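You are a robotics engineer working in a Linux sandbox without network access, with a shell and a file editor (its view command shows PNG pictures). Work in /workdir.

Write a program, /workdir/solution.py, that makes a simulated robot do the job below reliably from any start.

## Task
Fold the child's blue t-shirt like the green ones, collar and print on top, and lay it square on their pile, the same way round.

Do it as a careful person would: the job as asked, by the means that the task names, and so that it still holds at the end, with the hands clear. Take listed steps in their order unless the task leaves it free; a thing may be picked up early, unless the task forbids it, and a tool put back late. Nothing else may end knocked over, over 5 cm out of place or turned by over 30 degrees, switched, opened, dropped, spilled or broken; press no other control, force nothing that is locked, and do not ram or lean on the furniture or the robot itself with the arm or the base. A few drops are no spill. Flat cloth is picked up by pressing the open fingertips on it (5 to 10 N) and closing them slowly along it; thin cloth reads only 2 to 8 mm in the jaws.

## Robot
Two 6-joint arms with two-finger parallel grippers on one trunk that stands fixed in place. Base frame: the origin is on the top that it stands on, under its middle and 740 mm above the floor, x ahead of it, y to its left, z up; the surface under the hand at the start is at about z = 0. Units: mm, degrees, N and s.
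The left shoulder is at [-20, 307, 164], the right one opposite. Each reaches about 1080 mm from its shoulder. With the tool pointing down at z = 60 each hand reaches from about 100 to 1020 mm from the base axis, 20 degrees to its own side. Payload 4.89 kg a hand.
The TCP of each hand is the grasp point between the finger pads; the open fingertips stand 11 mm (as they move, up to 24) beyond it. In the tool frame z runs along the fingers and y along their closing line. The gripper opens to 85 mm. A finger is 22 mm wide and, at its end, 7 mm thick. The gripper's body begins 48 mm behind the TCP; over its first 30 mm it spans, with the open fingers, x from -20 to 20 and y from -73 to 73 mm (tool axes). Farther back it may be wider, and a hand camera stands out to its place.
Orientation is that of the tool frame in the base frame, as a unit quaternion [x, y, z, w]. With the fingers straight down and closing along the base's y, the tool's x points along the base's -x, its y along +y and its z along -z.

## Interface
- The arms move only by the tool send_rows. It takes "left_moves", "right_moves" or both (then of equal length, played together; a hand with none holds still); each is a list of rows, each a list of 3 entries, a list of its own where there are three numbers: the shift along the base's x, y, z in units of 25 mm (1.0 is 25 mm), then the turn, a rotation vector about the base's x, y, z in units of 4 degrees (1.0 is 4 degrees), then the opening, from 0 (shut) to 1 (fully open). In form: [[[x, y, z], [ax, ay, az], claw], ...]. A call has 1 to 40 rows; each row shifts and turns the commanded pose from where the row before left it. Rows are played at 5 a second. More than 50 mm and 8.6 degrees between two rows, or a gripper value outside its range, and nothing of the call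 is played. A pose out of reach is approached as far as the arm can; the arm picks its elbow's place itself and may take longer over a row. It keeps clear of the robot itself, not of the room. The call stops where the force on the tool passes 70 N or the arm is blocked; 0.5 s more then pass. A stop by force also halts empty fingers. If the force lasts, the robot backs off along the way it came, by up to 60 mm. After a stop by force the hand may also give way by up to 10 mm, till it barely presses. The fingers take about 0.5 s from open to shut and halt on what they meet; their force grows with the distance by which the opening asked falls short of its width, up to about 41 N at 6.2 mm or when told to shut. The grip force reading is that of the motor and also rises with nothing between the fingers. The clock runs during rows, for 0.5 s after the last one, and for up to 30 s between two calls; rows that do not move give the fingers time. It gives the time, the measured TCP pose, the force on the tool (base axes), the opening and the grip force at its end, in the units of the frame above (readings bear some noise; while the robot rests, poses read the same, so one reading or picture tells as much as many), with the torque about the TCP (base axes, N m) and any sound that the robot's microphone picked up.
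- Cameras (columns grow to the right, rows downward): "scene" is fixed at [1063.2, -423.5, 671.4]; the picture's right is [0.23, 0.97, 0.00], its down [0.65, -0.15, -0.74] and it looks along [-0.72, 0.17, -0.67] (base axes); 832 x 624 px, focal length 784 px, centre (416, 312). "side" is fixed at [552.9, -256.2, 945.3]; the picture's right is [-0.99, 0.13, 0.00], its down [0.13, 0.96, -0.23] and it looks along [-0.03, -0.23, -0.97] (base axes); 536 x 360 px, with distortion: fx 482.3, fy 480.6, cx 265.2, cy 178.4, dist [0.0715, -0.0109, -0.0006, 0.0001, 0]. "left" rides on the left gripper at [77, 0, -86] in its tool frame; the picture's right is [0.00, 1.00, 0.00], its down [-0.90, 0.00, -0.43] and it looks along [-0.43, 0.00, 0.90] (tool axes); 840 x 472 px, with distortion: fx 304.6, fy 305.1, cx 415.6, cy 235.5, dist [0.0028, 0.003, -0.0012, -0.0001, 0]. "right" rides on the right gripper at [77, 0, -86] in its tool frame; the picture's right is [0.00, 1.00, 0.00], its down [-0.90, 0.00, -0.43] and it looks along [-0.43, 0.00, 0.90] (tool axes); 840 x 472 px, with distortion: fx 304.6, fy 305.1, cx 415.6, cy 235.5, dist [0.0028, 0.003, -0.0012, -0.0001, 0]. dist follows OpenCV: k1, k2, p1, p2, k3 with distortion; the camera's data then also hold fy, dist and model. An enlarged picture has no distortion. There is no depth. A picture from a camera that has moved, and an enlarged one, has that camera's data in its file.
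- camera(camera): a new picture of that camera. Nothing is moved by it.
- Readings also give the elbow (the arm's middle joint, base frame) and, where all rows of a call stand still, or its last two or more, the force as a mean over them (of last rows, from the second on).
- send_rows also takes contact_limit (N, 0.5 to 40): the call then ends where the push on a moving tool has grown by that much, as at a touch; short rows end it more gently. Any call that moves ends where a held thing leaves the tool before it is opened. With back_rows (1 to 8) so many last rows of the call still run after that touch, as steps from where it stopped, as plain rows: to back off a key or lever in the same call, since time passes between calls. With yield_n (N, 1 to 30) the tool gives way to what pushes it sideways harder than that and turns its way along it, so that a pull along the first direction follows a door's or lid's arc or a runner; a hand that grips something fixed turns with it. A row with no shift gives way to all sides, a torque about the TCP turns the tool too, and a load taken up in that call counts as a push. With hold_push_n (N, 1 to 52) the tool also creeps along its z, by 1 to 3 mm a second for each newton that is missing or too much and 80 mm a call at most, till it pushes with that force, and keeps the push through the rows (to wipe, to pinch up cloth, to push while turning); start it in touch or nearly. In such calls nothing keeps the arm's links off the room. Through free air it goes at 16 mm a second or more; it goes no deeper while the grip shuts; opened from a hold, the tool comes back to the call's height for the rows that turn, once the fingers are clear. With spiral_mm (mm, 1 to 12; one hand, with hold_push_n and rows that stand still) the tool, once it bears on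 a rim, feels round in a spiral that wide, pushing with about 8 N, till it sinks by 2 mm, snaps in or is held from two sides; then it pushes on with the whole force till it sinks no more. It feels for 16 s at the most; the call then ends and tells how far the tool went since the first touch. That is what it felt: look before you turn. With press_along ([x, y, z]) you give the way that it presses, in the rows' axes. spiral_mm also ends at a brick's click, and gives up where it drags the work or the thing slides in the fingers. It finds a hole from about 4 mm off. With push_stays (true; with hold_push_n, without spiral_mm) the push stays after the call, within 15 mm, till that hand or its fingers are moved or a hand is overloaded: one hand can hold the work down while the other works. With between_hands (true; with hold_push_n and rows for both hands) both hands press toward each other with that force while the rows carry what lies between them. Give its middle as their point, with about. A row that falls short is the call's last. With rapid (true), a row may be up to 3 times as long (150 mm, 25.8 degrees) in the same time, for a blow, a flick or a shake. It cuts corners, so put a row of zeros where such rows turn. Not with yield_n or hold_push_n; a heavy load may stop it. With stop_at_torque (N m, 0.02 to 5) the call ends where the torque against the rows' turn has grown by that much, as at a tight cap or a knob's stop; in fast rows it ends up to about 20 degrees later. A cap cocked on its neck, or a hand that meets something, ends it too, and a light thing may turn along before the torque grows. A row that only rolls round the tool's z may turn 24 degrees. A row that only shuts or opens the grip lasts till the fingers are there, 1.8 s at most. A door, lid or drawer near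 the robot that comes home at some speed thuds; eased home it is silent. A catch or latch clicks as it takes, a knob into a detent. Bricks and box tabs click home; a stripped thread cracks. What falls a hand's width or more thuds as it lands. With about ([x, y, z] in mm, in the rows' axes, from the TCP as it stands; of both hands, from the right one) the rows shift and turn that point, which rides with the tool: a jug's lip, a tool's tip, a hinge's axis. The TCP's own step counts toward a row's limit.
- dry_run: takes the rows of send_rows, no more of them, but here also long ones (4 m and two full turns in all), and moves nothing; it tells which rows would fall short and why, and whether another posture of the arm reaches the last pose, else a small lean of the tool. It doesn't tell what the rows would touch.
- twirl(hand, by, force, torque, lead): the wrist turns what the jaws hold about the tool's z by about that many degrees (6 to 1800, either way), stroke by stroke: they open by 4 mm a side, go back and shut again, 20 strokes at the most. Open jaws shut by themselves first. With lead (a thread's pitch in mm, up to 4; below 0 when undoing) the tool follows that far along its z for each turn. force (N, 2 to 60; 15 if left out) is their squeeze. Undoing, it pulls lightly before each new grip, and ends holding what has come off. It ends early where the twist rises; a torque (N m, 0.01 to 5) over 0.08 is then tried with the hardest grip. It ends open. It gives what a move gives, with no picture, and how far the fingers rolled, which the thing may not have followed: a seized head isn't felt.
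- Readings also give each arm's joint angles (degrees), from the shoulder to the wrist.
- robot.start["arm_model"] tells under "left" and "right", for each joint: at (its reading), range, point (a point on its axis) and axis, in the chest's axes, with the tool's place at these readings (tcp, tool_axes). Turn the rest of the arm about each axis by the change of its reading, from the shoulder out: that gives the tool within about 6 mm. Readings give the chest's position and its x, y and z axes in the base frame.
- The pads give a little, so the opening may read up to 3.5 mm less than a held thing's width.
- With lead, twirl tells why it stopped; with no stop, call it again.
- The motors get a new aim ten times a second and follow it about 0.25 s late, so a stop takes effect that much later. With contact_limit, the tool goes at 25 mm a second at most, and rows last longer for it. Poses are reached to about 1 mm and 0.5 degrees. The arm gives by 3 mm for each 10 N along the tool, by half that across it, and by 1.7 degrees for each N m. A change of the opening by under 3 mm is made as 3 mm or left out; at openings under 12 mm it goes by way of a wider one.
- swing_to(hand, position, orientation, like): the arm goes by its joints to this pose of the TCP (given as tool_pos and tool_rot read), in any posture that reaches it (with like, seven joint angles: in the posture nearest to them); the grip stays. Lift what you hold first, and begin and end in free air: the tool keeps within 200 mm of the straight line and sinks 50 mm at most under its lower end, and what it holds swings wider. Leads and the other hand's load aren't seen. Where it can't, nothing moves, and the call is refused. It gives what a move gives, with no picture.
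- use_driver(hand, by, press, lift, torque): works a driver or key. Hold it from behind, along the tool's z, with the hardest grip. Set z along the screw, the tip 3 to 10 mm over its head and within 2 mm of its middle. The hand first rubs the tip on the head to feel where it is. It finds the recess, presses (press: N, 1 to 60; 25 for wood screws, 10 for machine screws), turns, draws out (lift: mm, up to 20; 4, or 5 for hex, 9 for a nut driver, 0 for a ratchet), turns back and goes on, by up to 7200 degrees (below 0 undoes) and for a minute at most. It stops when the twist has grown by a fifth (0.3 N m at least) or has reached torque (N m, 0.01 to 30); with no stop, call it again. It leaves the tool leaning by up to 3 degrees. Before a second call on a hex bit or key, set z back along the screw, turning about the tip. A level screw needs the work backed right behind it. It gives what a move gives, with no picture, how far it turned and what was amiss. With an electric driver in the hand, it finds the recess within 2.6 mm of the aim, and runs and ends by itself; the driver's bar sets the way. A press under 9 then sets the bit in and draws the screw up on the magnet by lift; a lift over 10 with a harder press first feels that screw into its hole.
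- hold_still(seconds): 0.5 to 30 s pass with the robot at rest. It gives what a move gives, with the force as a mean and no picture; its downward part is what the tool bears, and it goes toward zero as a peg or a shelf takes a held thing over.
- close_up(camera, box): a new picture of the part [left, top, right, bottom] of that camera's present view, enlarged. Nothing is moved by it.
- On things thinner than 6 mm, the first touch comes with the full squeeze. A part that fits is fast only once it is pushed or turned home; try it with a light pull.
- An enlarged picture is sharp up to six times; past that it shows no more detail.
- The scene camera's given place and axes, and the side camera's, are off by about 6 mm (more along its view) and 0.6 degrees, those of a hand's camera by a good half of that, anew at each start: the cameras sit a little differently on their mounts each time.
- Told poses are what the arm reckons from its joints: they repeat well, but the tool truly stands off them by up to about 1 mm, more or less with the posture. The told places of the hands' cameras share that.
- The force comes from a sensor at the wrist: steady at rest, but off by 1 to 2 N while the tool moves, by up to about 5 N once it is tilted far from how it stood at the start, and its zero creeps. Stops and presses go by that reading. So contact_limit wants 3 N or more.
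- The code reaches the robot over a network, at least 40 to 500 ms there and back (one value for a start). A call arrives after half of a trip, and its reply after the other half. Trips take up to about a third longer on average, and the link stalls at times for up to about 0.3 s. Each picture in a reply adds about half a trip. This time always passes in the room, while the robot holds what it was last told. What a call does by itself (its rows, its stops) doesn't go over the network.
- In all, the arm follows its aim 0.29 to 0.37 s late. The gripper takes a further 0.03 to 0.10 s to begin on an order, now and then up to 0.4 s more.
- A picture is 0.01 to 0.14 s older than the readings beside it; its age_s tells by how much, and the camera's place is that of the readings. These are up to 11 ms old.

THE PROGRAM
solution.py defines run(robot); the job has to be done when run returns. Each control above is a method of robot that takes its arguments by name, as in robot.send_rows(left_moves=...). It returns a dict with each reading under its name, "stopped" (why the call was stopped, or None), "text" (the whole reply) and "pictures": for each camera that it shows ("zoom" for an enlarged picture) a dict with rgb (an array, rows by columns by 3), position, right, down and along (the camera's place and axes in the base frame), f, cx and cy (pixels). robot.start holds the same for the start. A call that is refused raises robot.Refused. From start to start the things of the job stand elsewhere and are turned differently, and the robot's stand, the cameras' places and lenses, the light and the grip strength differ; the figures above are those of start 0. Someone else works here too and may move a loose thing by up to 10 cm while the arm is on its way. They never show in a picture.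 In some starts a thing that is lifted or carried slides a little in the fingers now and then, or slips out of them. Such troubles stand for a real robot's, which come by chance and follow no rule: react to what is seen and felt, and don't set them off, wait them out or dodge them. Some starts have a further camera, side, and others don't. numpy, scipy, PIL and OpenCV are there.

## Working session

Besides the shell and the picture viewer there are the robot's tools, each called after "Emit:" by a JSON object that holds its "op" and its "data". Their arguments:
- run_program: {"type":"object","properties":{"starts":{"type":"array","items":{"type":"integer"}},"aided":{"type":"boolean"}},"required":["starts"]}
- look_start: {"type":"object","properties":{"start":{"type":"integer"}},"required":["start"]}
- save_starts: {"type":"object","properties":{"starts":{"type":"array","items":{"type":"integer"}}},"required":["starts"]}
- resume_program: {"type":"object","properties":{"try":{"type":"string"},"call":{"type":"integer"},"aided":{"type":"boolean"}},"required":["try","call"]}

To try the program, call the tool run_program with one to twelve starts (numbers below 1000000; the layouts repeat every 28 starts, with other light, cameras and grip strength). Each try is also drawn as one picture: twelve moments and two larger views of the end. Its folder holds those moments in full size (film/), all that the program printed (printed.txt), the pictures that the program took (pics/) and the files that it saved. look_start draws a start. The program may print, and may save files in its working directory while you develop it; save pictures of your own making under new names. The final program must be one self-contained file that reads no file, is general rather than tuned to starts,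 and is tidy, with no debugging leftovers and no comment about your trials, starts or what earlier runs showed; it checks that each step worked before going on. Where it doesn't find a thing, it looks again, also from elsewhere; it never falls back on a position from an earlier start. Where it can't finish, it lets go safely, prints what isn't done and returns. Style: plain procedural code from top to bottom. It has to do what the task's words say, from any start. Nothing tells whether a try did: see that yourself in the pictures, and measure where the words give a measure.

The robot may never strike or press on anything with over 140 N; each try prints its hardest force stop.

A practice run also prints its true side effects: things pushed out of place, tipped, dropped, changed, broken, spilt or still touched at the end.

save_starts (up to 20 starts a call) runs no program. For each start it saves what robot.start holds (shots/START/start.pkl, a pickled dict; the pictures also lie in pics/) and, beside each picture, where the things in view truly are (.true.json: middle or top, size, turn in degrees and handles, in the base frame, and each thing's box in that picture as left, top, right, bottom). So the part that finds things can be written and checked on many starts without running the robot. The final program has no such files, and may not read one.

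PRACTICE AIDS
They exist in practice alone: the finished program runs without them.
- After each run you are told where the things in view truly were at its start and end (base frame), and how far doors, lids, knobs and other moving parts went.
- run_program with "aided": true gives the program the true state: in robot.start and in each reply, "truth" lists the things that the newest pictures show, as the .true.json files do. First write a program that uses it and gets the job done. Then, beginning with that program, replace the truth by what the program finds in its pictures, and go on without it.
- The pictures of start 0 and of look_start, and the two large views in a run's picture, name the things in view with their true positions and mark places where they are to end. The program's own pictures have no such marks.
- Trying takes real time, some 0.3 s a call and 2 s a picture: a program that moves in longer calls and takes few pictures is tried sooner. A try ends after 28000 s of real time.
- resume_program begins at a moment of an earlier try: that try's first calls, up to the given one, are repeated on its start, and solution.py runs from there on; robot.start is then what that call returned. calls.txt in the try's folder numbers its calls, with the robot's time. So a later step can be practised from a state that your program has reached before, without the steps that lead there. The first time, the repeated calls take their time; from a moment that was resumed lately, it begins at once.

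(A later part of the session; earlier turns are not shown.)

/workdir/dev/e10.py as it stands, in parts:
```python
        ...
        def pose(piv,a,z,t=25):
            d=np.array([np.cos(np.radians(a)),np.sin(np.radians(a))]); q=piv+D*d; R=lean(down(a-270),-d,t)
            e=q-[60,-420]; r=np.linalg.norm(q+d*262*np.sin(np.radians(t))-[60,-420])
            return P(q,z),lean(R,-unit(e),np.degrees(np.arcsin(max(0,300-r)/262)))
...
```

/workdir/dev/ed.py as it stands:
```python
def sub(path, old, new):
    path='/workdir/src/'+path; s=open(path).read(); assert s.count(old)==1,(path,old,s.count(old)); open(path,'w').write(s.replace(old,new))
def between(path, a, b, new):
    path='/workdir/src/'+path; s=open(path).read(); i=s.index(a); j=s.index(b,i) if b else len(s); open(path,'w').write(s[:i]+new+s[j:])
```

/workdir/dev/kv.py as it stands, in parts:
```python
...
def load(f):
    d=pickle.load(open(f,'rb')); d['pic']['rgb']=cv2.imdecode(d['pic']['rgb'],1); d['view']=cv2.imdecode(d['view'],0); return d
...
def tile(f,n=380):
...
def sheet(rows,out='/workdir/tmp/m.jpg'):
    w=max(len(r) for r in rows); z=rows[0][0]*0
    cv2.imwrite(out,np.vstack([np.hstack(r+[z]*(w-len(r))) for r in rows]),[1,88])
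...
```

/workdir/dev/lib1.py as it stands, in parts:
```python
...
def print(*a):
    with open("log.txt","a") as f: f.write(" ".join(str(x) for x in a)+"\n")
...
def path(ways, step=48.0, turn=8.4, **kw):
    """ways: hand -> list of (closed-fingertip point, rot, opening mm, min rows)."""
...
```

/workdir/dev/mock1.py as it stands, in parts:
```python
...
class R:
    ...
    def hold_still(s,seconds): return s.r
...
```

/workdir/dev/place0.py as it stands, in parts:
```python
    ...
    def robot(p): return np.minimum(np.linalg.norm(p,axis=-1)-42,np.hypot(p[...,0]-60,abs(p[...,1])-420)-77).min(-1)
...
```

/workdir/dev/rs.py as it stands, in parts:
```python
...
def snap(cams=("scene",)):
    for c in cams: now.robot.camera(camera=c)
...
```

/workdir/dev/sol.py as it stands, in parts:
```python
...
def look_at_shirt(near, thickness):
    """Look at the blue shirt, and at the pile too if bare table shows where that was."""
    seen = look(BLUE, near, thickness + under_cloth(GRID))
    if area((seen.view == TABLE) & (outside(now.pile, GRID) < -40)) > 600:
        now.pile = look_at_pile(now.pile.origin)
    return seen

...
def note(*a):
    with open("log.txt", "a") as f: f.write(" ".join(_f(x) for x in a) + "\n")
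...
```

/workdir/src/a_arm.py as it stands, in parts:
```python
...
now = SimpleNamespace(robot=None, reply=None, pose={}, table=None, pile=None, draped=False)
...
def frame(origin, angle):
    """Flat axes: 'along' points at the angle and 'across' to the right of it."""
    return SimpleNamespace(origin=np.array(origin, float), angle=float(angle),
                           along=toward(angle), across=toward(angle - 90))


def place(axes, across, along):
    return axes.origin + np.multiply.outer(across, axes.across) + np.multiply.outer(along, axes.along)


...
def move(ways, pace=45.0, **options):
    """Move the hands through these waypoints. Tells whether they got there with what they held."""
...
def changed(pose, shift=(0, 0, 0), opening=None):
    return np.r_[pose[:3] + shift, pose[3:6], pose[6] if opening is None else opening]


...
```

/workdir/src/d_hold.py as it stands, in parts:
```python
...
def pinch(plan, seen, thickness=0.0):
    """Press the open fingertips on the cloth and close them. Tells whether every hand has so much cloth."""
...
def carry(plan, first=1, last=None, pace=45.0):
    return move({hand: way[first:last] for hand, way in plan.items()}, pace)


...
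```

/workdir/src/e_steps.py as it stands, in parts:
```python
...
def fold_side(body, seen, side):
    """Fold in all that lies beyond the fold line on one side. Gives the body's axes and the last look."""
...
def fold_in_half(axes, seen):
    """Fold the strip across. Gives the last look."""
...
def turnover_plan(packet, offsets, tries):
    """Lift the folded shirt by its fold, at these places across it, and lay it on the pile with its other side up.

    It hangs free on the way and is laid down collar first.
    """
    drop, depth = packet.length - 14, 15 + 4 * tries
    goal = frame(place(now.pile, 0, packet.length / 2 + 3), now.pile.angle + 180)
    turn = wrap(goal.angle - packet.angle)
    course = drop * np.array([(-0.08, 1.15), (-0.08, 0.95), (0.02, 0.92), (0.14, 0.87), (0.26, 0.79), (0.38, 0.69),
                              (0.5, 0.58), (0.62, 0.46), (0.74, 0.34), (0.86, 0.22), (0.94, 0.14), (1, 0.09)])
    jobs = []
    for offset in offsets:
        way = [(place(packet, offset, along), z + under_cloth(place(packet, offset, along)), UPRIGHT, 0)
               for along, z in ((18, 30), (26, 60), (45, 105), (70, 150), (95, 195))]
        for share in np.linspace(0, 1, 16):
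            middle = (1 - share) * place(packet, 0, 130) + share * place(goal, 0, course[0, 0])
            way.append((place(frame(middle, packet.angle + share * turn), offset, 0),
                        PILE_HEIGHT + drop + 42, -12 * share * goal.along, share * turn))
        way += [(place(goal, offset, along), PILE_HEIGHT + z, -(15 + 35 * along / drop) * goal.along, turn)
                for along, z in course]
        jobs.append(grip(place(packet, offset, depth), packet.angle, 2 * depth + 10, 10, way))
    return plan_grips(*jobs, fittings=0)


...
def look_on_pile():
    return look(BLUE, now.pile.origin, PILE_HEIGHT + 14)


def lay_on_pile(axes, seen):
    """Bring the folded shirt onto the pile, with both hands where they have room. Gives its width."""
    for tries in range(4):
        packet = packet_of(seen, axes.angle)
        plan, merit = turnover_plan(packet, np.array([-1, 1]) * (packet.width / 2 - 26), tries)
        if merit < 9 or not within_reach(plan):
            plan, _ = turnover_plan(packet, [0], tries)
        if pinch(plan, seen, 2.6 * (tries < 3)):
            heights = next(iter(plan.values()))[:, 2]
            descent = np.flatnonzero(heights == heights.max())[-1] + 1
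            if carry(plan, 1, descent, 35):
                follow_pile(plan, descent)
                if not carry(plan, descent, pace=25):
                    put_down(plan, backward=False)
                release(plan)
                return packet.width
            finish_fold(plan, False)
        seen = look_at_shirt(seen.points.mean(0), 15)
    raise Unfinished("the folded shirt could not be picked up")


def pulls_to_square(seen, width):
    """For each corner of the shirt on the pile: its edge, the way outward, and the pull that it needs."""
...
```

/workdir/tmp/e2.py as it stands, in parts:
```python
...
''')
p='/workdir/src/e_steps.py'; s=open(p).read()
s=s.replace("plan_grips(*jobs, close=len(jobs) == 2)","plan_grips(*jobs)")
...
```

View /workdir/tmp/m.jpg

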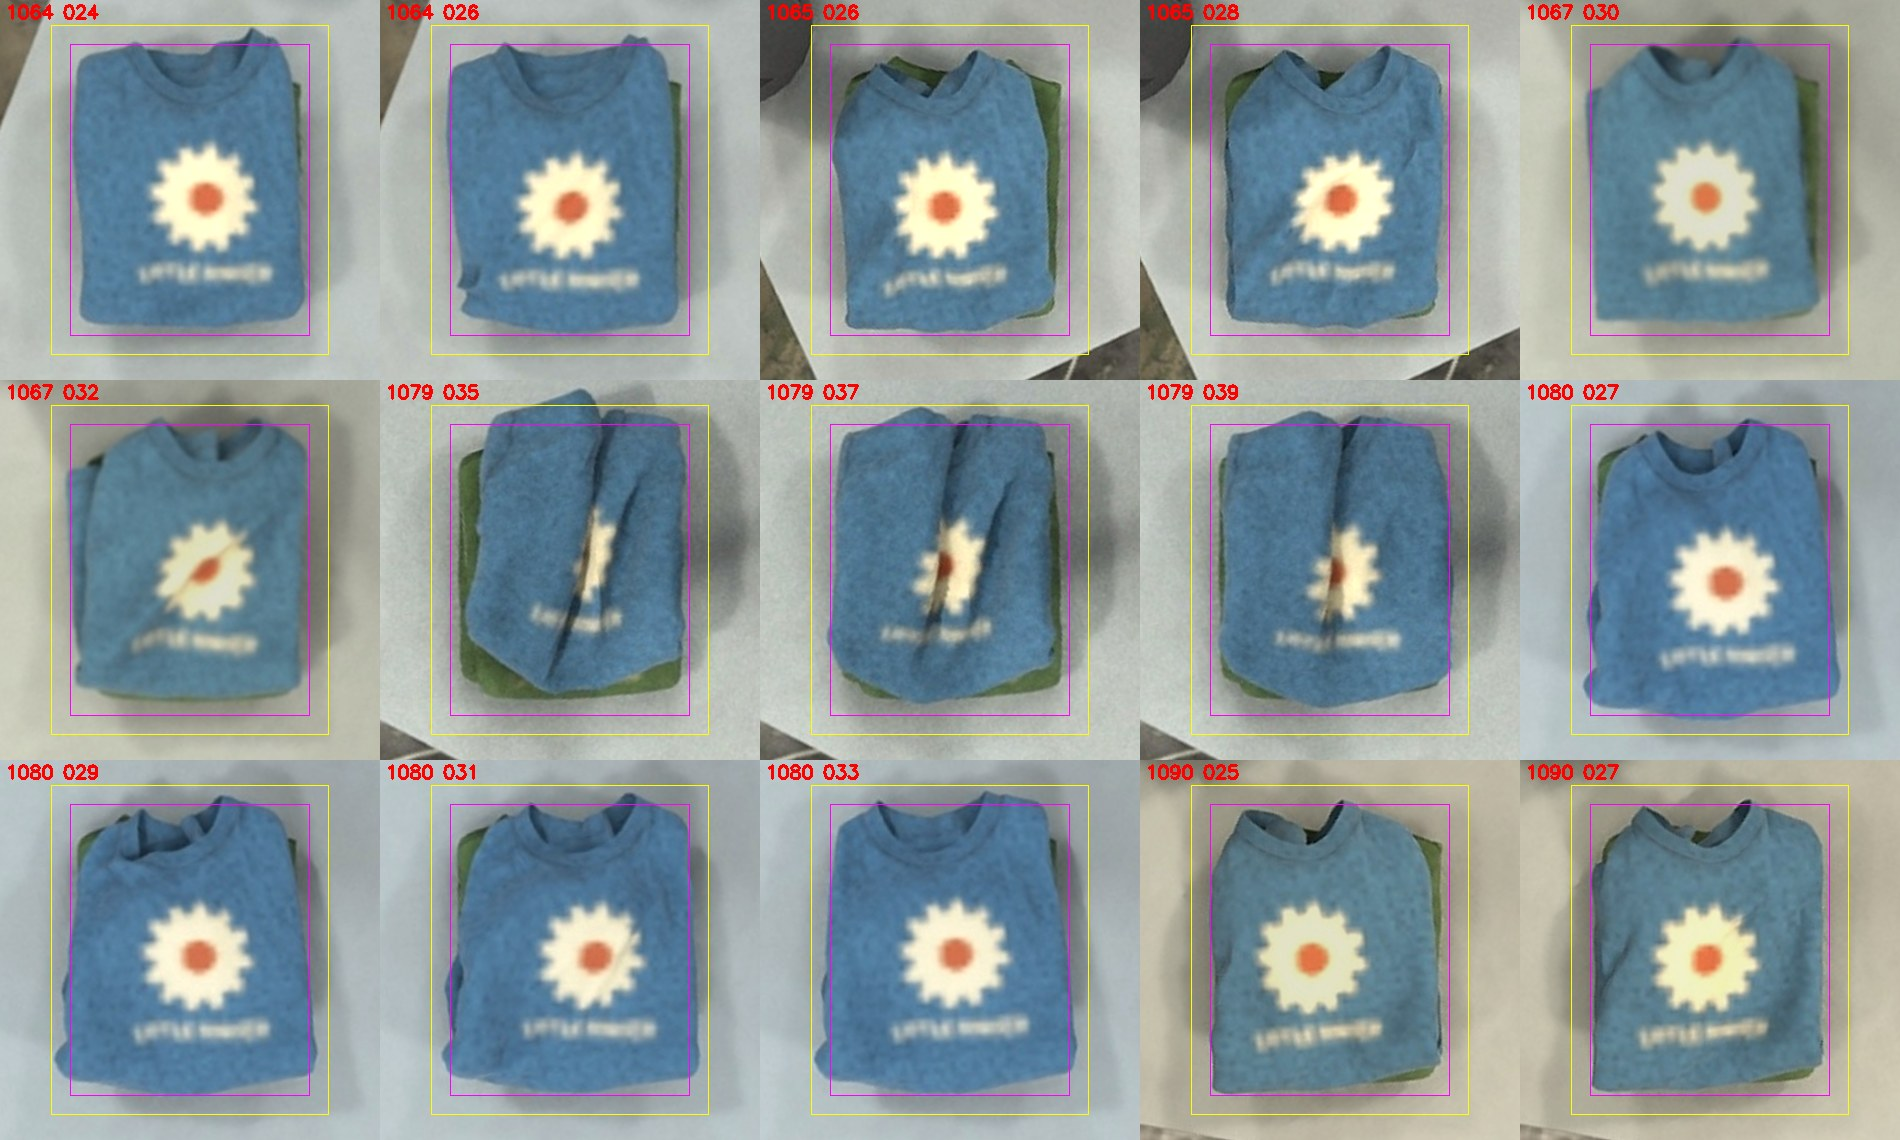

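```bash
cd /workdir; export OMP_NUM_THREADS=1 OPENBLAS_NUM_THREADS=1; cut -c1-220 runs/024_start1010/log.txt | tail -50; ls runs/024_start1010/pics | grep png | tr '\n' ' '; python - <<'E'
import cv2,glob,numpy as np
fs=sorted(glob.glob('/workdir/runs/024_start1010/pics/*zoom*.png'))
gs=[f for f in sorted(glob.glob('/workdir/runs/024_start1010/pics/*right*.png'))]
ims=[cv2.resize(cv2.imread(f),(380,285)) for f in fs]+[cv2.resize(cv2.imread(f)[:,105:735],(380,285)) for f in gs[-11:]]
while len(ims)%5: ims.append(ims[0]*0)
cv2.imwrite('/workdir/tmp/m.jpg',np.vstack([np.hstack(ims[i:i+5]) for i in range(0,len(ims),5)]))
E
```

```text
  #3 t=198.0 real 8 (l (400 469 324) w84.8 F (0.4 -0.3 0.2) off1) (r (269 113 103) w39.6 F (0.4 -0.3 0.4) off1) 
   T ((462 93 16) (448 188 7.0) (386 76 5.0) (350 181 14) (466 141 2.0)) 0.27 39
  pic 1 still_there right
still right 0.0 24196
dry every row is in reach
  #6 t=200.0 real 6 (r (269 112 33) w39.6 F (0.2 -0.8 0.9) off1) 
  #7 t=201.3 real 12 (r (269 112 29) w39.6 F (0.5 -0.9 3.0) off1) 
  #8 t=202.8 real 13 (r (270 113 28) w40.0 F (0.7 -1.7 6.9) off0) 
  #9 t=204.7 real 17 (r (269 112 29) w4.3 F (1.3 -0.3 4.6) off0) 
  #10 t=207.7 real 35 (r (382 135 316) w4.0 F (0.5 -0.4 -0.5) off1) 
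lean0
   T ((398 84 109) (397 165 108) (379 100 173) (378 176 197) (394 132 97)) 0.11 310
  #14 t=210.9 real 10 (r (389 137 315) w4.0 F (0.5 0.0 -0.6) off1) 
lean-20
   T ((385 87 104) (389 166 104) (370 101 170) (371 175 193) (387 136 96)) 0.10 310
  #18 t=214.0 real 12 (r (396 139 311) w4.0 F (0.8 -0.6 -0.3) off1) 
lean-40
   T ((379 85 101) (380 161 102) (366 98 171) (363 172 190) (381 135 97)) 0.10 308
  #22 t=217.1 real 9 (r (400 138 305) w4.0 F (1.4 -0.2 0.3) off1) 
lean-60
   T ((374 77 97) (372 158 101) (361 93 172) (358 170 189) (373 134 97)) 0.11 305
  #26 t=221.4 real 21 (r (379 134 317) w4.0 F (0.4 -1.1 -1.5) off2) 
lean0
   T ((398 81 98) (403 164 102) (375 100 169) (373 171 185) (402 136 96)) 0.11 311
  #30 t=224.8 real 14 (r (369 132 314) w4.0 F (0.2 -0.3 -0.6) off3) 
lean25
   T ((402 84 98) (407 178 103) (380 106 168) (379 173 184) (413 141 97)) 0.11 309
  #34 t=228.2 real 13 (r (380 134 317) w4.0 F (0.8 -0.9 -1.0) off3) 
lean0
   T ((388 79 96) (399 174 100) (370 102 168) (373 171 182) (399 137 95)) 0.10 311
  #38 t=231.9 real 16 (r (394 137 311) w4.0 F (0.5 -0.4 -0.3) off3) 
lean-40
   T ((425 91 77) (432 162 87) (358 86 149) (376 181 158) (355 150 96)) 0.11 307
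room (54 87 119 151 181 192 207 188 166 145 127 113 104 85 48 48 47 35 17 -5.1 -26 -42 -44 -32 -10 4.3 16)
leans ((-40 -6.1) (-40 -3.9) (-40 -1.5) (-40 0.8) (-40 3.1) (-40 5.4) (-39 7.7) (-39 10) (-38 12) (-37 14) (-36 16) (-35 19) (-34 21) (-33 23) (-32 24) (-32 24) (-32 25) (-33 25) (-34 22) (-35 15) (-35 7.2) (-36 3.7) (-3
  #42 t=237.6 real 31 (r (27 -140 310) w3.6 F (0.9 -0.1 -0.4) off3) 
over
   T ((26 -190 74) (73 -165 89) (-36 -146 142) (48 -102 149) (11 -103 95)) 0.11 306
  #46 t=244.3 real 49 (r (207 -280 76) w3.6 F (1.2 0.5 0.3) off3) 
  #47 t=246.1 real 14 (r (228 -290 155) w23.6 F (1.4 0.3 0.4) off3) 
  #48 t=248.5 real 18 (l (400 470 324) w84.8 F (0.6 -0.1 0.3) off0) (r (191 -211 402) w85.1 F (1.1 -0.8 -0.4) off3) 
   T ((13 -197 43) (94 -179 43) (75 -171 95) (120 -152 49) (59 -133 48)) 0.20 114
  pic 2 look_on_pile right
  #50 t=250.8 real 5 (l (400 470 324) w84.8 F (0.7 0.1 -0.1) off1) (r (352 -211 402) w85.1 F (0.7 0.1 -0.2) off4) 
   T ((13 -197 43) (94 -179 43) (75 -171 95) (120 -152 49) (59 -133 48)) 0.20 114
  pic 3 look_on_pile right
  #52 t=253.8 real 4 (l (400 470 324) w84.8 F (0.6 -0.3 0.0) off0) (r (62 -212 402) w85.1 F (0.4 0.0 0.0) off4) 
   T ((13 -197 43) (94 -179 43) (75 -171 95) (120 -152 49) (59 -133 48)) 0.20 114
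  pic 4 look_on_pile right
pulls (40 12 23 14) 5.5
111_left.png 113_left.png 116_right.png 125_zoom.png 126_right.png 129_zoom.png 130_right.png 133_zoom.png 134_right.png 137_zoom.png 138_right.png 142_zoom.png 143_right.png 146_zoom.png 147_right.png 150_zoom.png 151_right.png 155_zoom.png 156_right.png 159_zoom.png 160_right.png 165_right.png 167_right.png 169_right.png 
```

View /workdir/tmp/m.jpg

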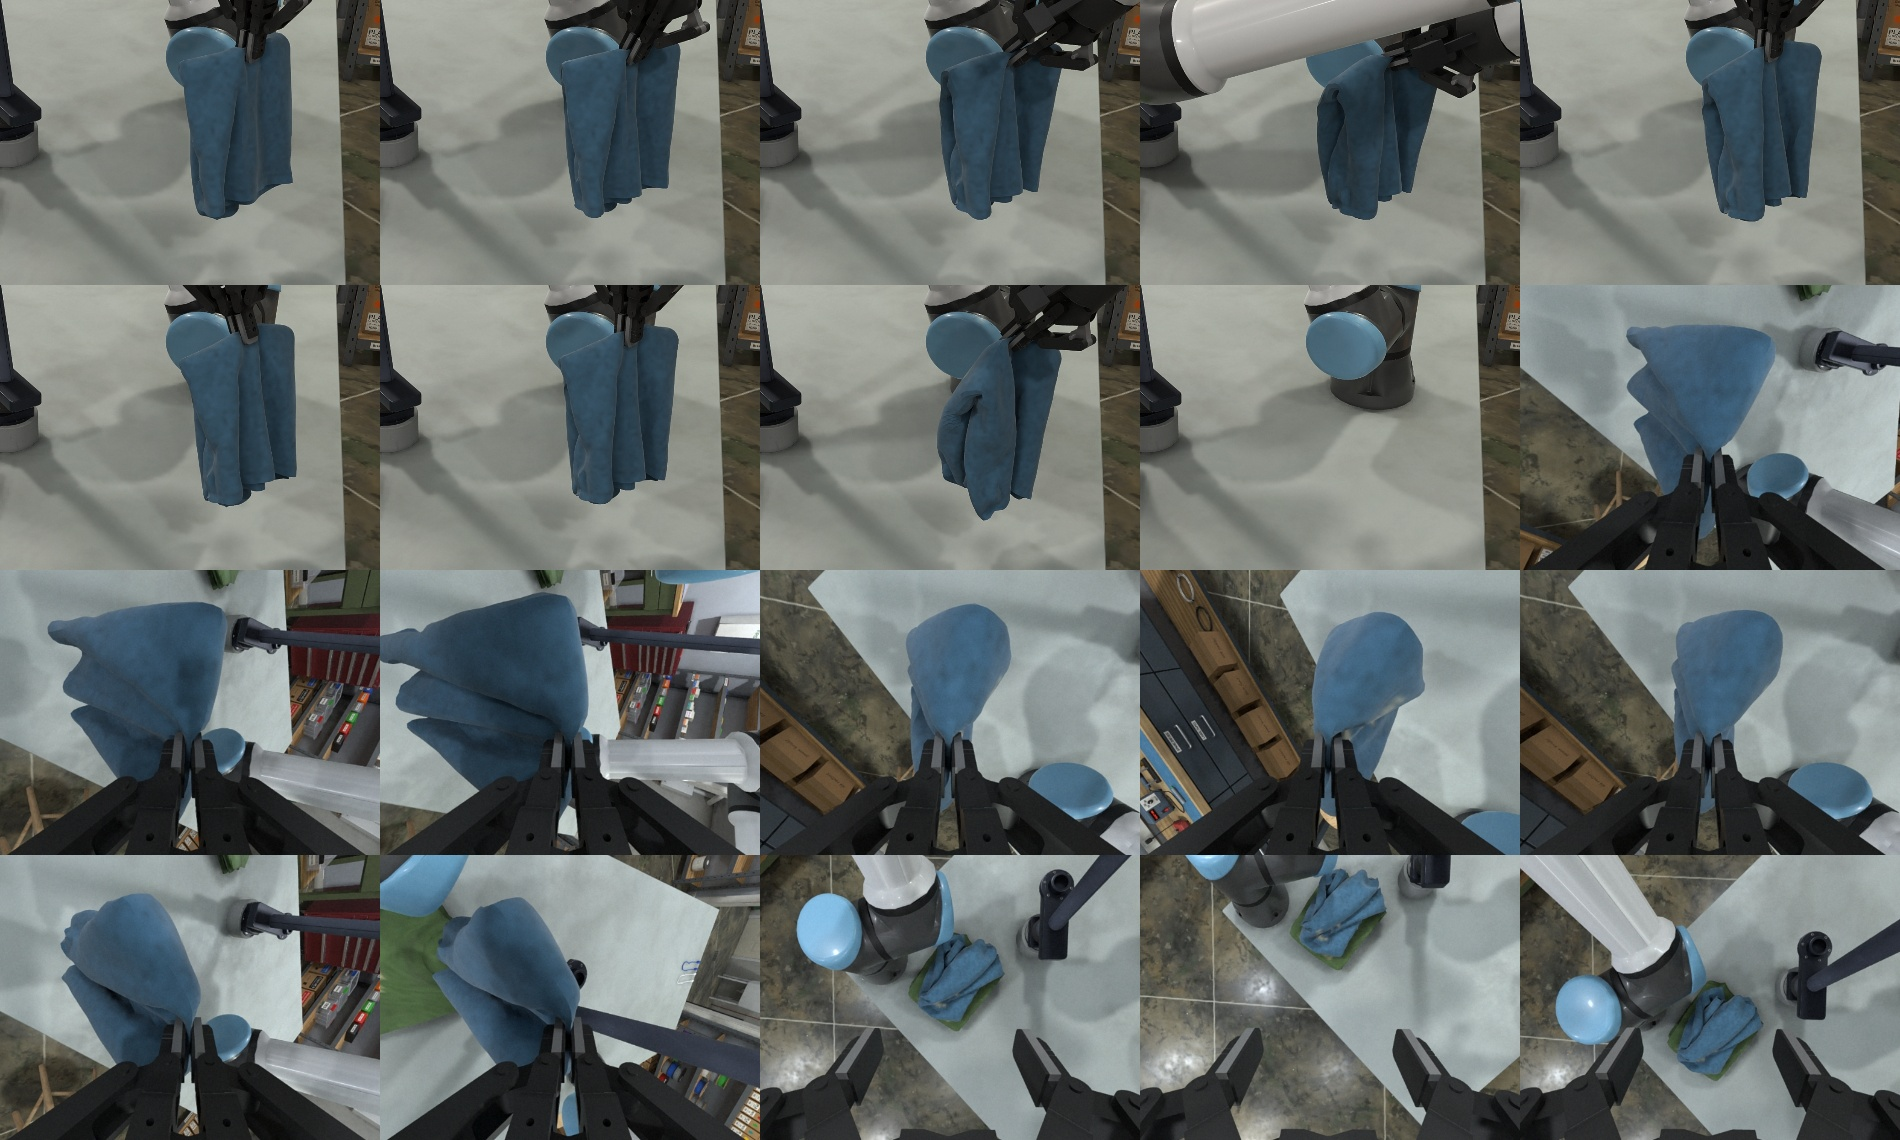

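```bash
cd /workdir; export OMP_NUM_THREADS=1 OPENBLAS_NUM_THREADS=1; grep -A20 "^packet" runs/025_start1079/log.txt | cut -c1-200;  python - <<'E'
import sys; sys.path.insert(0,'dev')
from kv import *
t=[]
for s in (1079,1064,1065,1067,1080,1090):
    fs=sorted(glob.glob(f'runs/025_start{s}/k_*.pkl'))
    g=[f for f in fs if 'glance' in f][-2:]
    for f in g:
        d=load(f)
        if d['pose'][d['hand']][6]==0: t.append(cv2.resize(d['pic']['rgb'][:,180:652,::-1],(315,315)))
u=[]
for s in (1079,1064,1065,1067,1080,1090):
    fs=sorted(glob.glob(f'runs/025_start{s}/k_*fold_in_half.pkl'))
    u.append(tile(fs[-1],315))
v=[]
for s in (1079,1064,1065,1067,1080,1090):
    fs=sorted(glob.glob(f'runs/025_start{s}/k_*fold_side.pkl'))
    v.append(tile(fs[-1],315))
sheet([t,u,v])
E
```

```text
packet (146 -23) -3.4 185 203 -6.0 197 35476
plan -8.0 (left (164 42 10 -93 0.0 0.0 40) (329 90 59 -18 -16 -47 0.0)) (right (157 -90 10 87 0.0 0.0 40) (455 48 59 162 -16 -47 0.0))
plan 17 (left (161 -24 10 -93 0.0 0.0 40) (392 69 59 -18 -16 -47 0.0))
  #98 t=214.7 real 12 (l (160 -24 100) w40.5 F (-0.5 -0.2 0.2) off2) (r (399 -471 323) w85.3 F (-0.5 0.7 0.9) off2) 
   T ((331 -100 65) (337 -9.0 47) (233 -77 21) (249 -6.0 34) (333 -45 47)) 0.26 85
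  pic 32 still_there left
still left 0.0 23656
dry every row is in reach
  #101 t=217.0 real 10 (l (160 -24 32) w40.5 F (0.0 0.2 2.7) off2) 
  #102 t=218.4 real 20 (l (160 -25 30) w40.5 F (-0.4 0.8 5.6) off1) 
  #103 t=220.6 real 33 (l (160 -24 31) w3.7 F (-0.2 0.5 1.4) off0) 
  #104 t=226.4 real 96 (l (329 -119 297) w3.7 F (0.3 0.8 -0.5) off1) 
   T ((374 -82 72) (300 -51 67) (353 -157 121) (329 -103 89) (339 -129 56)) 0.12 285
  pic 33 glance left
   T ((370 -83 71) (298 -55 66) (354 -159 121) (327 -107 88) (338 -133 56)) 0.13 285
  pic 34 glance right
pile now ((365 -8.2) -104 187 204)
  #107 t=232.4 real 78 (l (398 88 75) w3.7 F (2.2 0.8 0.1) off1) 
  #108 t=234.3 real 18 (l (405 110 154) w24.5 F (2.0 0.9 -0.6) off1) 
  #109 t=238.1 real 9 (l (400 471 324) w84.7 F (0.3 -0.3 0.1) off2) (r (437 -11 401) w85.3 F (-0.3 -1.4 0.3) off2) 
   T ((389 -71 51) (295 -41 43) (381 -94 82) (336 -88 53) (345 -130 41)) 0.24 99
```

View /workdir/tmp/m.jpg

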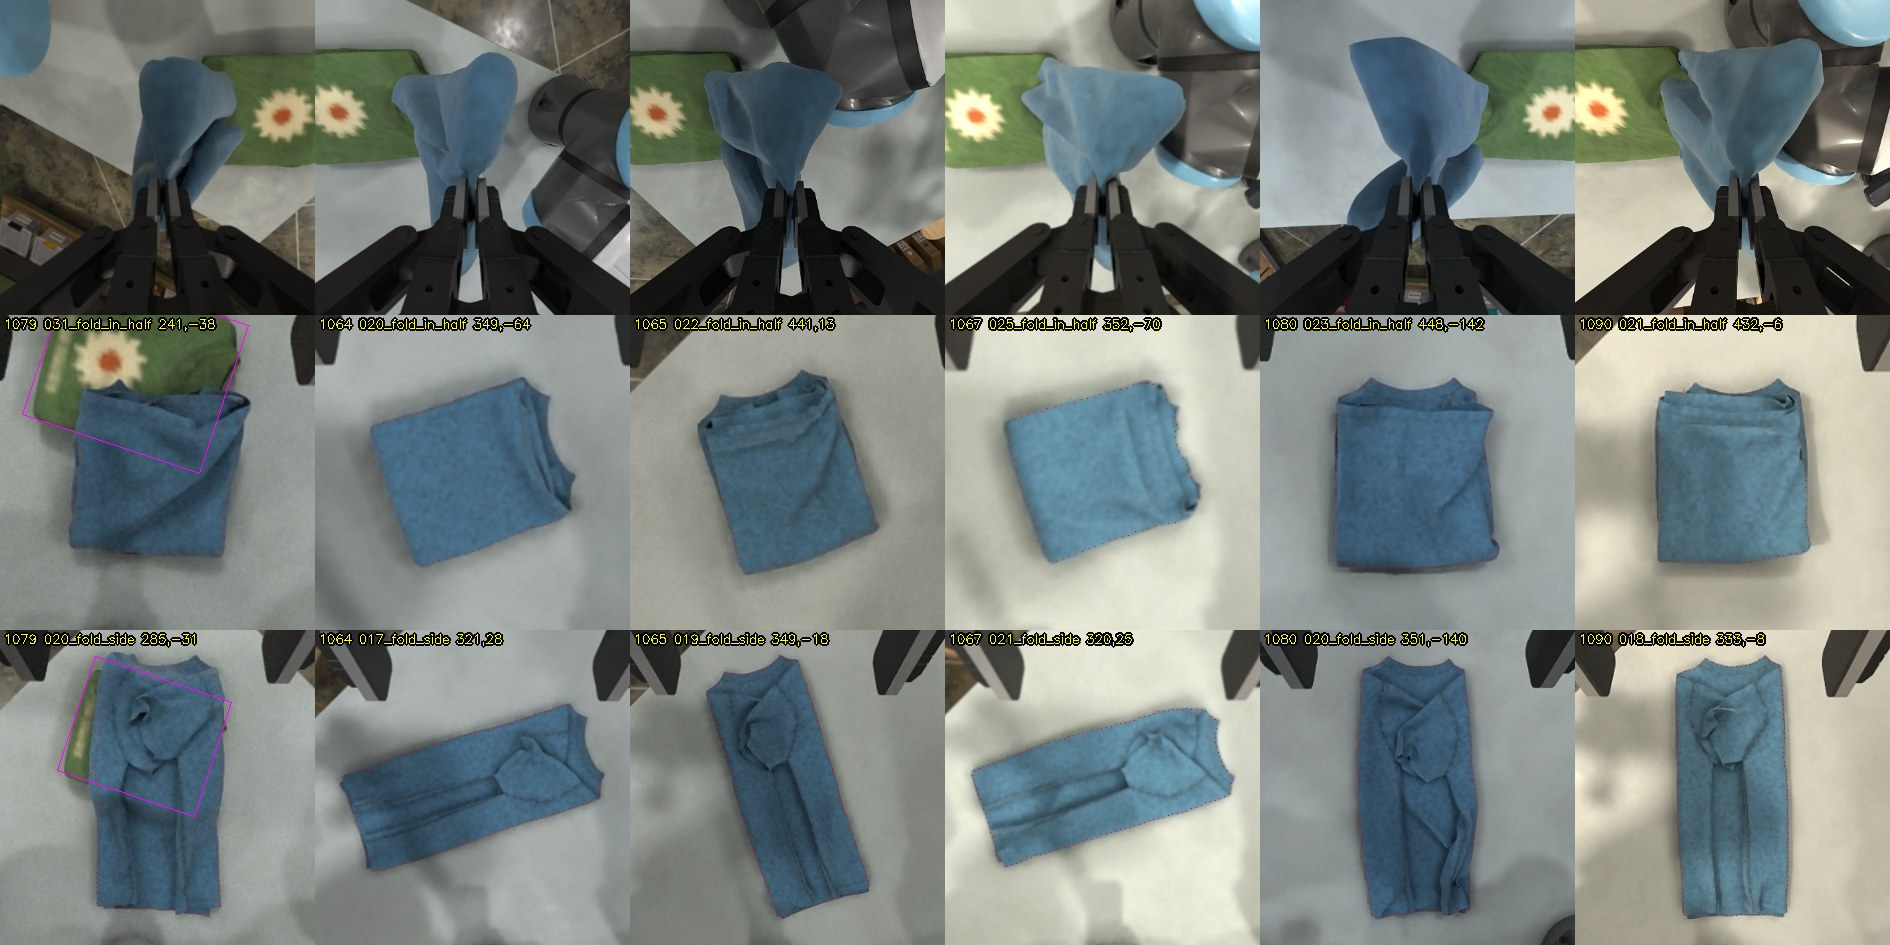

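```bash
cd /workdir; export OMP_NUM_THREADS=1 OPENBLAS_NUM_THREADS=1; cat > exp/shake.py <<'E'
DEPTH,OPENING=DD,OO
packet=frame((255,110),12); packet.width,packet.length=182,223
plan,_=turnover_plan(packet,[0],0)
way=plan["right"]; way[0,:2]=place(packet,0,DEPTH); way[0,6]=OPENING
still=globals()["still_there"]; globals()["still_there"]=lambda *a:True
if pinch(plan,None):
    carry(plan,1,7,20)
    base=now.pose["right"].copy()
    def shot(tag):
        r=robot.hold_still(seconds=0.5); r=robot.close_up(camera="scene",box=[460,130,700,400])
        th=[t for t in r.get("truth",[]) if "blue" in t["name"]]
        note(tag,*[t["own_corners"]+[t["neck"]] for t in th])
    shot("lifted")
    robot.hold_still(seconds=3); shot("waited")
    for pace in (15,35):
        p=changed(base,np.r_[packet.across*70,0]); move({"right":[p,p,base]},pace); shot("across%d"%pace)
        p=changed(base,np.r_[-packet.along*70,0]); move({"right":[p,p,base]},pace); shot("along%d"%pace)
    p=base.copy(); p[3]-=40; move({"right":[p,p,base]}); shot("yaw")
    for k in range(2):
        p=base.copy(); p[4:6]=-40*packet.along; q=base.copy(); q[4:6]=20*packet.along
        move({"right":[p,p,q,q,base]}); shot("lean")
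E
cat > dev/zs.py <<'E'
import cv2,glob,numpy as np,sys
rows=[]
for r in sys.argv[1:]:
    d=glob.glob(f'/workdir/runs/{r}_*')[0]
    rows.append([cv2.resize(cv2.imread(f),(210,236),interpolation=cv2.INTER_AREA) for f in sorted(glob.glob(d+'/pics/*zoom*.png'))][:9])
    for l in open(d+'/log.txt'):
        if not l.startswith(('  ','plan','dry')) or ' w' in l and float(l.split(' w')[1].split()[0])<12 and l.count('x')==9: print(l.rstrip()[:150])
    print([l.split(' w')[1].split()[0] for l in open(d+'/log.txt') if l.startswith('  #')])
cv2.imwrite('/workdir/tmp/m.jpg',np.vstack([np.hstack(r+[r[0]*0]*(9-len(r))) for r in rows]))
E
sed 's/DD,OO/15,40/' exp/shake.py > exp/_b.py; python dev/rs.py 023 1010 exp/_b.py
```

```text
(no output)
```

Emit:
{"op": "resume_program", "data": {"try": "023_start1010", "call": 87, "aided": true}}

```text
start 1010: the program ran to its end; ended at 246 s after 33 calls; force stops 0; side effects: child tee is still touched; picture: runs/026_start1010/film.png
truly, at the start (base frame, mm): blue t-shirt middle [356.0, 7.0, 21.0], its own corners (two of the hem, then the upper outer ends) [[320.0, -14.0, 3.0], [325.0, -38.0, 2.0], [428.0, -57.0, 1.0], [219.0, 4.0, 2.0]], the middle of its top edge [324.0, 44.0, 1.0], 28% lying open
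truly, at the end (base frame, mm): blue t-shirt middle [381.0, 136.0, 183.0], its own corners (two of the hem, then the upper outer ends) [[437.0, 120.0, 72.0], [452.0, 167.0, 95.0], [358.0, 93.0, 137.0], [380.0, 189.0, 146.0]], the middle of its top edge [379.0, 130.0, 80.0], 11% lying open
```

```bash
cd /workdir; sed 's/DD,OO/26,62/' exp/shake.py > exp/_b.py; python dev/rs.py 023 1010 exp/_b.py
```

```text
(no output)
```

Emit:
{"op": "resume_program", "data": {"try": "023_start1010", "call": 87, "aided": true}}

```text
start 1010: the program ran to its end; ended at 246 s after 33 calls; force stops 0; side effects: child tee is still touched; picture: runs/027_start1010/film.png
truly, at the start (base frame, mm): blue t-shirt middle [356.0, 7.0, 21.0], its own corners (two of the hem, then the upper outer ends) [[320.0, -14.0, 3.0], [325.0, -38.0, 2.0], [428.0, -57.0, 1.0], [219.0, 4.0, 2.0]], the middle of its top edge [324.0, 44.0, 1.0], 28% lying open
truly, at the end (base frame, mm): blue t-shirt middle [385.0, 130.0, 223.0], its own corners (two of the hem, then the upper outer ends) [[418.0, 85.0, 126.0], [393.0, 172.0, 121.0], [389.0, 95.0, 198.0], [380.0, 176.0, 208.0]], the middle of its top edge [373.0, 122.0, 107.0], 11% lying open
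```

```bash
cd /workdir; python dev/zs.py 026 027
```

```text
lifted ((414 77 85) (401 192 97) (364 97 157) (373 187 177) (394 136 84))
waited ((415 78 85) (403 193 98) (365 98 157) (374 187 177) (395 136 84))
across15 ((422 78 85) (408 195 98) (365 97 157) (375 187 175) (396 136 85))
along15 ((433 81 86) (418 197 98) (369 97 155) (381 189 173) (403 137 86))
across35 ((428 89 82) (414 195 96) (361 98 153) (377 188 169) (393 136 84))
along35 ((436 92 85) (426 197 98) (365 98 152) (380 189 167) (398 136 85))
yaw ((433 96 82) (426 195 96) (363 97 151) (377 189 165) (394 137 85))
lean ((436 117 75) (441 183 94) (361 93 143) (378 190 154) (383 134 82))
lean ((436 120 72) (452 168 95) (358 93 137) (381 189 146) (379 130 80))
['84.8', '39.6', '39.6', '40.0', '4.0', '4.0', '4.0', '4.0', '4.0', '4.0', '3.6', '3.6', '3.6']Traceback (most recent call last):
  File "/workdir/dev/zs.py", line 7, in <module>
    if not l.startswith(('  ','plan','dry')) or ' w' in l and float(l.split(' w')[1].split()[0])<12 and l.count('x')==9: print(l.rstrip()[:150])
                                                              ~~~~~^^^^^^^^^^^^^^^^^^^^^^^^^^^^^
ValueError: could not convert string to float: 'ould'
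```

View /workdir/tmp/m.jpg

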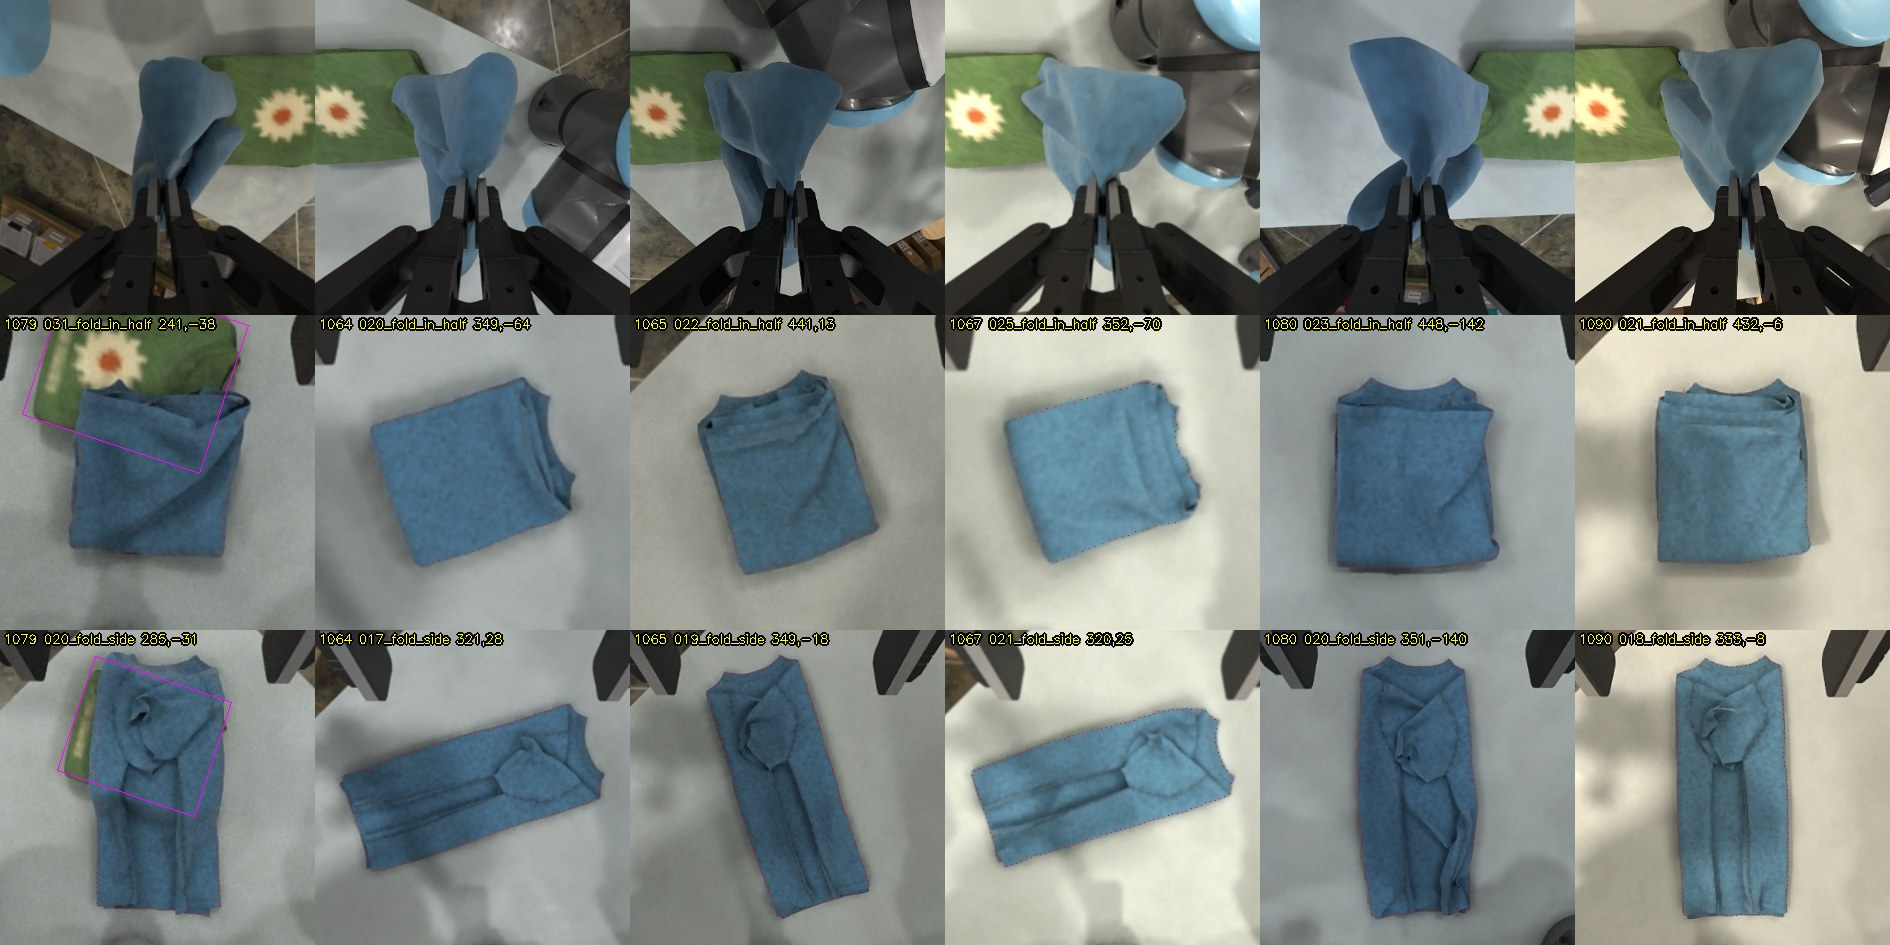

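```bash
cd /workdir; cat > dev/zs.py <<'E'
import cv2,glob,numpy as np,sys
rows=[]
for r in sys.argv[1:]:
    d=glob.glob(f'/workdir/runs/{r}_*')[0]
    rows.append([cv2.resize(cv2.imread(f),(210,236),interpolation=cv2.INTER_AREA) for f in sorted(glob.glob(d+'/pics/*zoom*.png'))][:9])
    for l in open(d+'/log.txt'):
        if not l.startswith(('  ','plan','dry')): print(l.rstrip()[:150])
    print([l.split(' w')[1].split()[0] for l in open(d+'/log.txt') if l.startswith('  #')])
cv2.imwrite('/workdir/tmp/m.jpg',np.vstack([np.hstack(r+[r[0]*0]*(9-len(r))) for r in rows]))
E
python dev/zs.py 026 027; grep -m8 "^  #" runs/026*/log.txt runs/027*/log.txt | cut -c1-160
```

```text
lifted ((414 77 85) (401 192 97) (364 97 157) (373 187 177) (394 136 84))
waited ((415 78 85) (403 193 98) (365 98 157) (374 187 177) (395 136 84))
across15 ((422 78 85) (408 195 98) (365 97 157) (375 187 175) (396 136 85))
along15 ((433 81 86) (418 197 98) (369 97 155) (381 189 173) (403 137 86))
across35 ((428 89 82) (414 195 96) (361 98 153) (377 188 169) (393 136 84))
along35 ((436 92 85) (426 197 98) (365 98 152) (380 189 167) (398 136 85))
yaw ((433 96 82) (426 195 96) (363 97 151) (377 189 165) (394 137 85))
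lean ((436 117 75) (441 183 94) (361 93 143) (378 190 154) (383 134 82))
lean ((436 120 72) (452 168 95) (358 93 137) (381 189 146) (379 130 80))
['84.8', '39.6', '39.6', '40.0', '4.0', '4.0', '4.0', '4.0', '4.0', '4.0', '3.6', '3.6', '3.6']
lifted ((426 81 141) (390 171 134) (396 86 211) (381 182 225) (385 121 115))
waited ((426 81 141) (389 171 134) (396 86 211) (381 182 225) (385 122 115))
across15 ((426 82 141) (389 171 135) (396 87 211) (381 182 225) (383 122 115))
along15 ((425 81 140) (388 170 134) (396 87 211) (381 181 224) (384 122 115))
across35 ((425 82 140) (388 171 134) (396 88 211) (381 182 224) (381 122 115))
along35 ((424 81 140) (388 171 134) (395 88 210) (381 181 224) (382 122 115))
yaw ((424 84 136) (388 166 130) (395 92 207) (381 178 219) (384 123 114))
lean ((424 85 132) (386 166 125) (394 93 203) (378 175 212) (380 118 110))
lean ((418 86 126) (393 172 121) (389 95 198) (380 176 208) (373 123 107))
['84.8', '63.2', '63.2', '63.5', '7.2', '6.8', '7.2', '7.2', '7.2', '7.2', '6.8', '4.9', '4.3']
runs/026_start1010/log.txt:  #1 t=196.3 real 5 (l (400 469 324) w84.8 F (0.7 -0.1 0.6) off0) (r (269 113 103) w39.6 F (0.8 -0.2 0.6) off0) 
runs/026_start1010/log.txt:  #3 t=197.8 real 6 (r (269 113 33) w39.6 F (0.8 -0.5 0.7) off1) 
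runs/026_start1010/log.txt:  #4 t=199.2 real 13 (r (269 113 29) w39.6 F (-0.1 -0.5 2.8) off1) 
runs/026_start1010/log.txt:  #5 t=200.7 real 14 (r (270 113 28) w40.0 F (0.0 -1.1 6.1) off0) 
runs/026_start1010/log.txt:  #6 t=202.5 real 17 (r (269 114 29) w4.0 F (0.2 -0.2 3.4) off0) 
runs/026_start1010/log.txt:  #7 t=207.1 real 34 (r (382 136 316) w4.0 F (0.8 -0.5 -0.8) off0) 
runs/026_start1010/log.txt:  #13 t=216.5 real 16 (r (382 137 317) w4.0 F (0.6 -0.8 -0.5) off1) 
runs/026_start1010/log.txt:  #16 t=220.9 real 17 (r (382 136 316) w4.0 F (0.4 -0.6 -0.9) off1) 
runs/027_start1010/log.txt:  #1 t=196.3 real 5 (l (399 469 324) w84.8 F (0.5 0.3 0.4) off0) (r (280 115 99) w63.2 F (0.5 -0.2 0.6) off0) 
runs/027_start1010/log.txt:  #3 t=197.8 real 4 (r (280 114 29) w63.2 F (0.7 0.0 1.0) off1) 
runs/027_start1010/log.txt:  #4 t=199.1 real 11 (r (280 115 26) w63.2 F (0.3 -0.5 3.8) off1) 
runs/027_start1010/log.txt:  #5 t=200.6 real 13 (r (281 115 24) w63.5 F (1.7 -0.9 6.6) off0) 
runs/027_start1010/log.txt:  #6 t=202.6 real 39 (r (281 116 32) w7.2 F (2.2 0.4 10) off0) 
runs/027_start1010/log.txt:  #7 t=207.1 real 54 (r (382 136 316) w6.8 F (0.7 -0.4 -0.7) off1) 
runs/027_start1010/log.txt:  #13 t=216.6 real 19 (r (382 136 316) w7.2 F (0.3 -0.8 -0.9) off2) 
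runs/027_start1010/log.txt:  #16 t=220.9 real 22 (r (383 136 316) w7.2 F (0.7 -0.4 -0.9) off1) 
```

View /workdir/tmp/m.jpg

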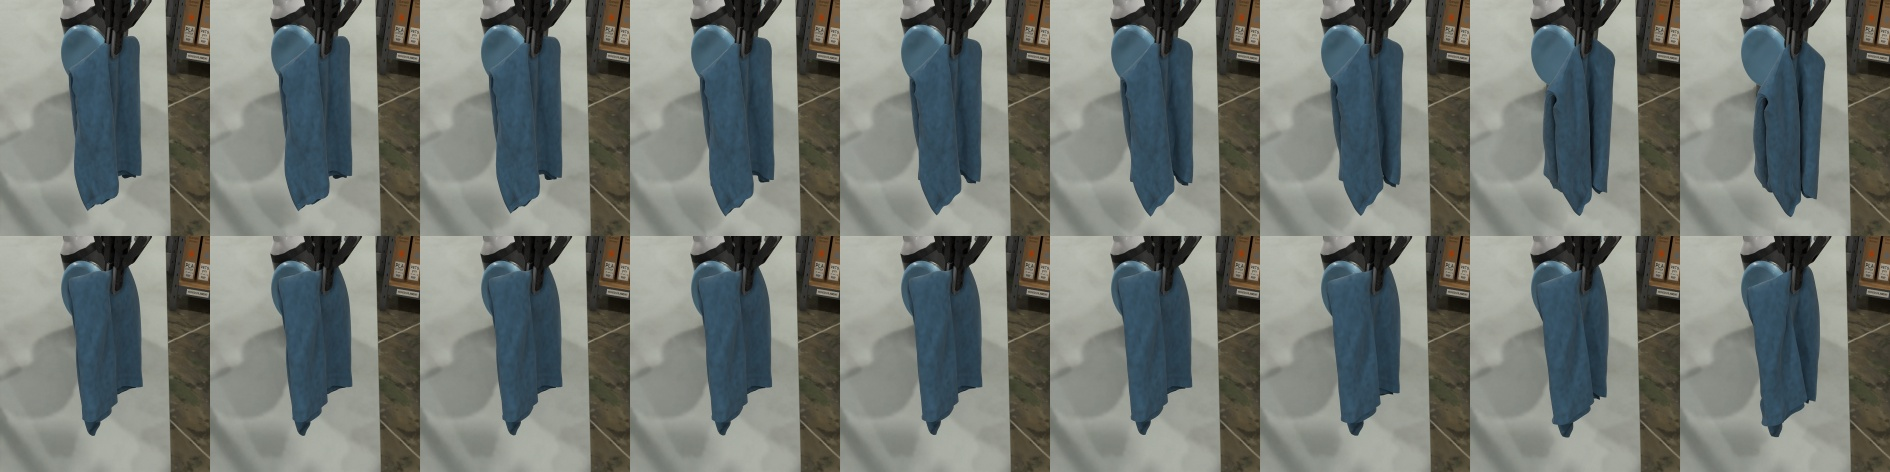

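```bash
cd /workdir; export OMP_NUM_THREADS=1 OPENBLAS_NUM_THREADS=1; python - <<'E'
import sys; sys.path.insert(0,'dev')
from ed import *
sub('e_steps.py','''    It hangs free on the way and is laid down collar first.
    """
    drop, depth = packet.length - 14, 15 + 4 * tries
''','''    It hangs free on the way and is laid down collar first. In one hand it hangs flat only if held deep.
    """
    depth = (26 if len(offsets) == 1 else 15) + 3 * tries
    drop = packet.length + 10 - 1.6 * depth
''')
sub('e_steps.py',"for along, z in ((18, 30), (26, 60), (45, 105), (70, 150), (95, 195))]","for along, z in ((depth + 3, 30), (depth + 11, 60), (depth + 30, 105), (75, 150), (95, 195))]")
sub('e_steps.py',"if carry(plan, 1, descent, 35):","if carry(plan, 1, descent, 25):")
E
cat > exp/lay.py <<'E'
seen=look_at_shirt(np.array([360.,130]),15)
lay_on_pile(site,seen)
seen=look_on_pile(); pulls_to_square(seen,186); snap()
E
python dev/rs.py 023 1010 exp/lay.py
```

```text
(no output)
```

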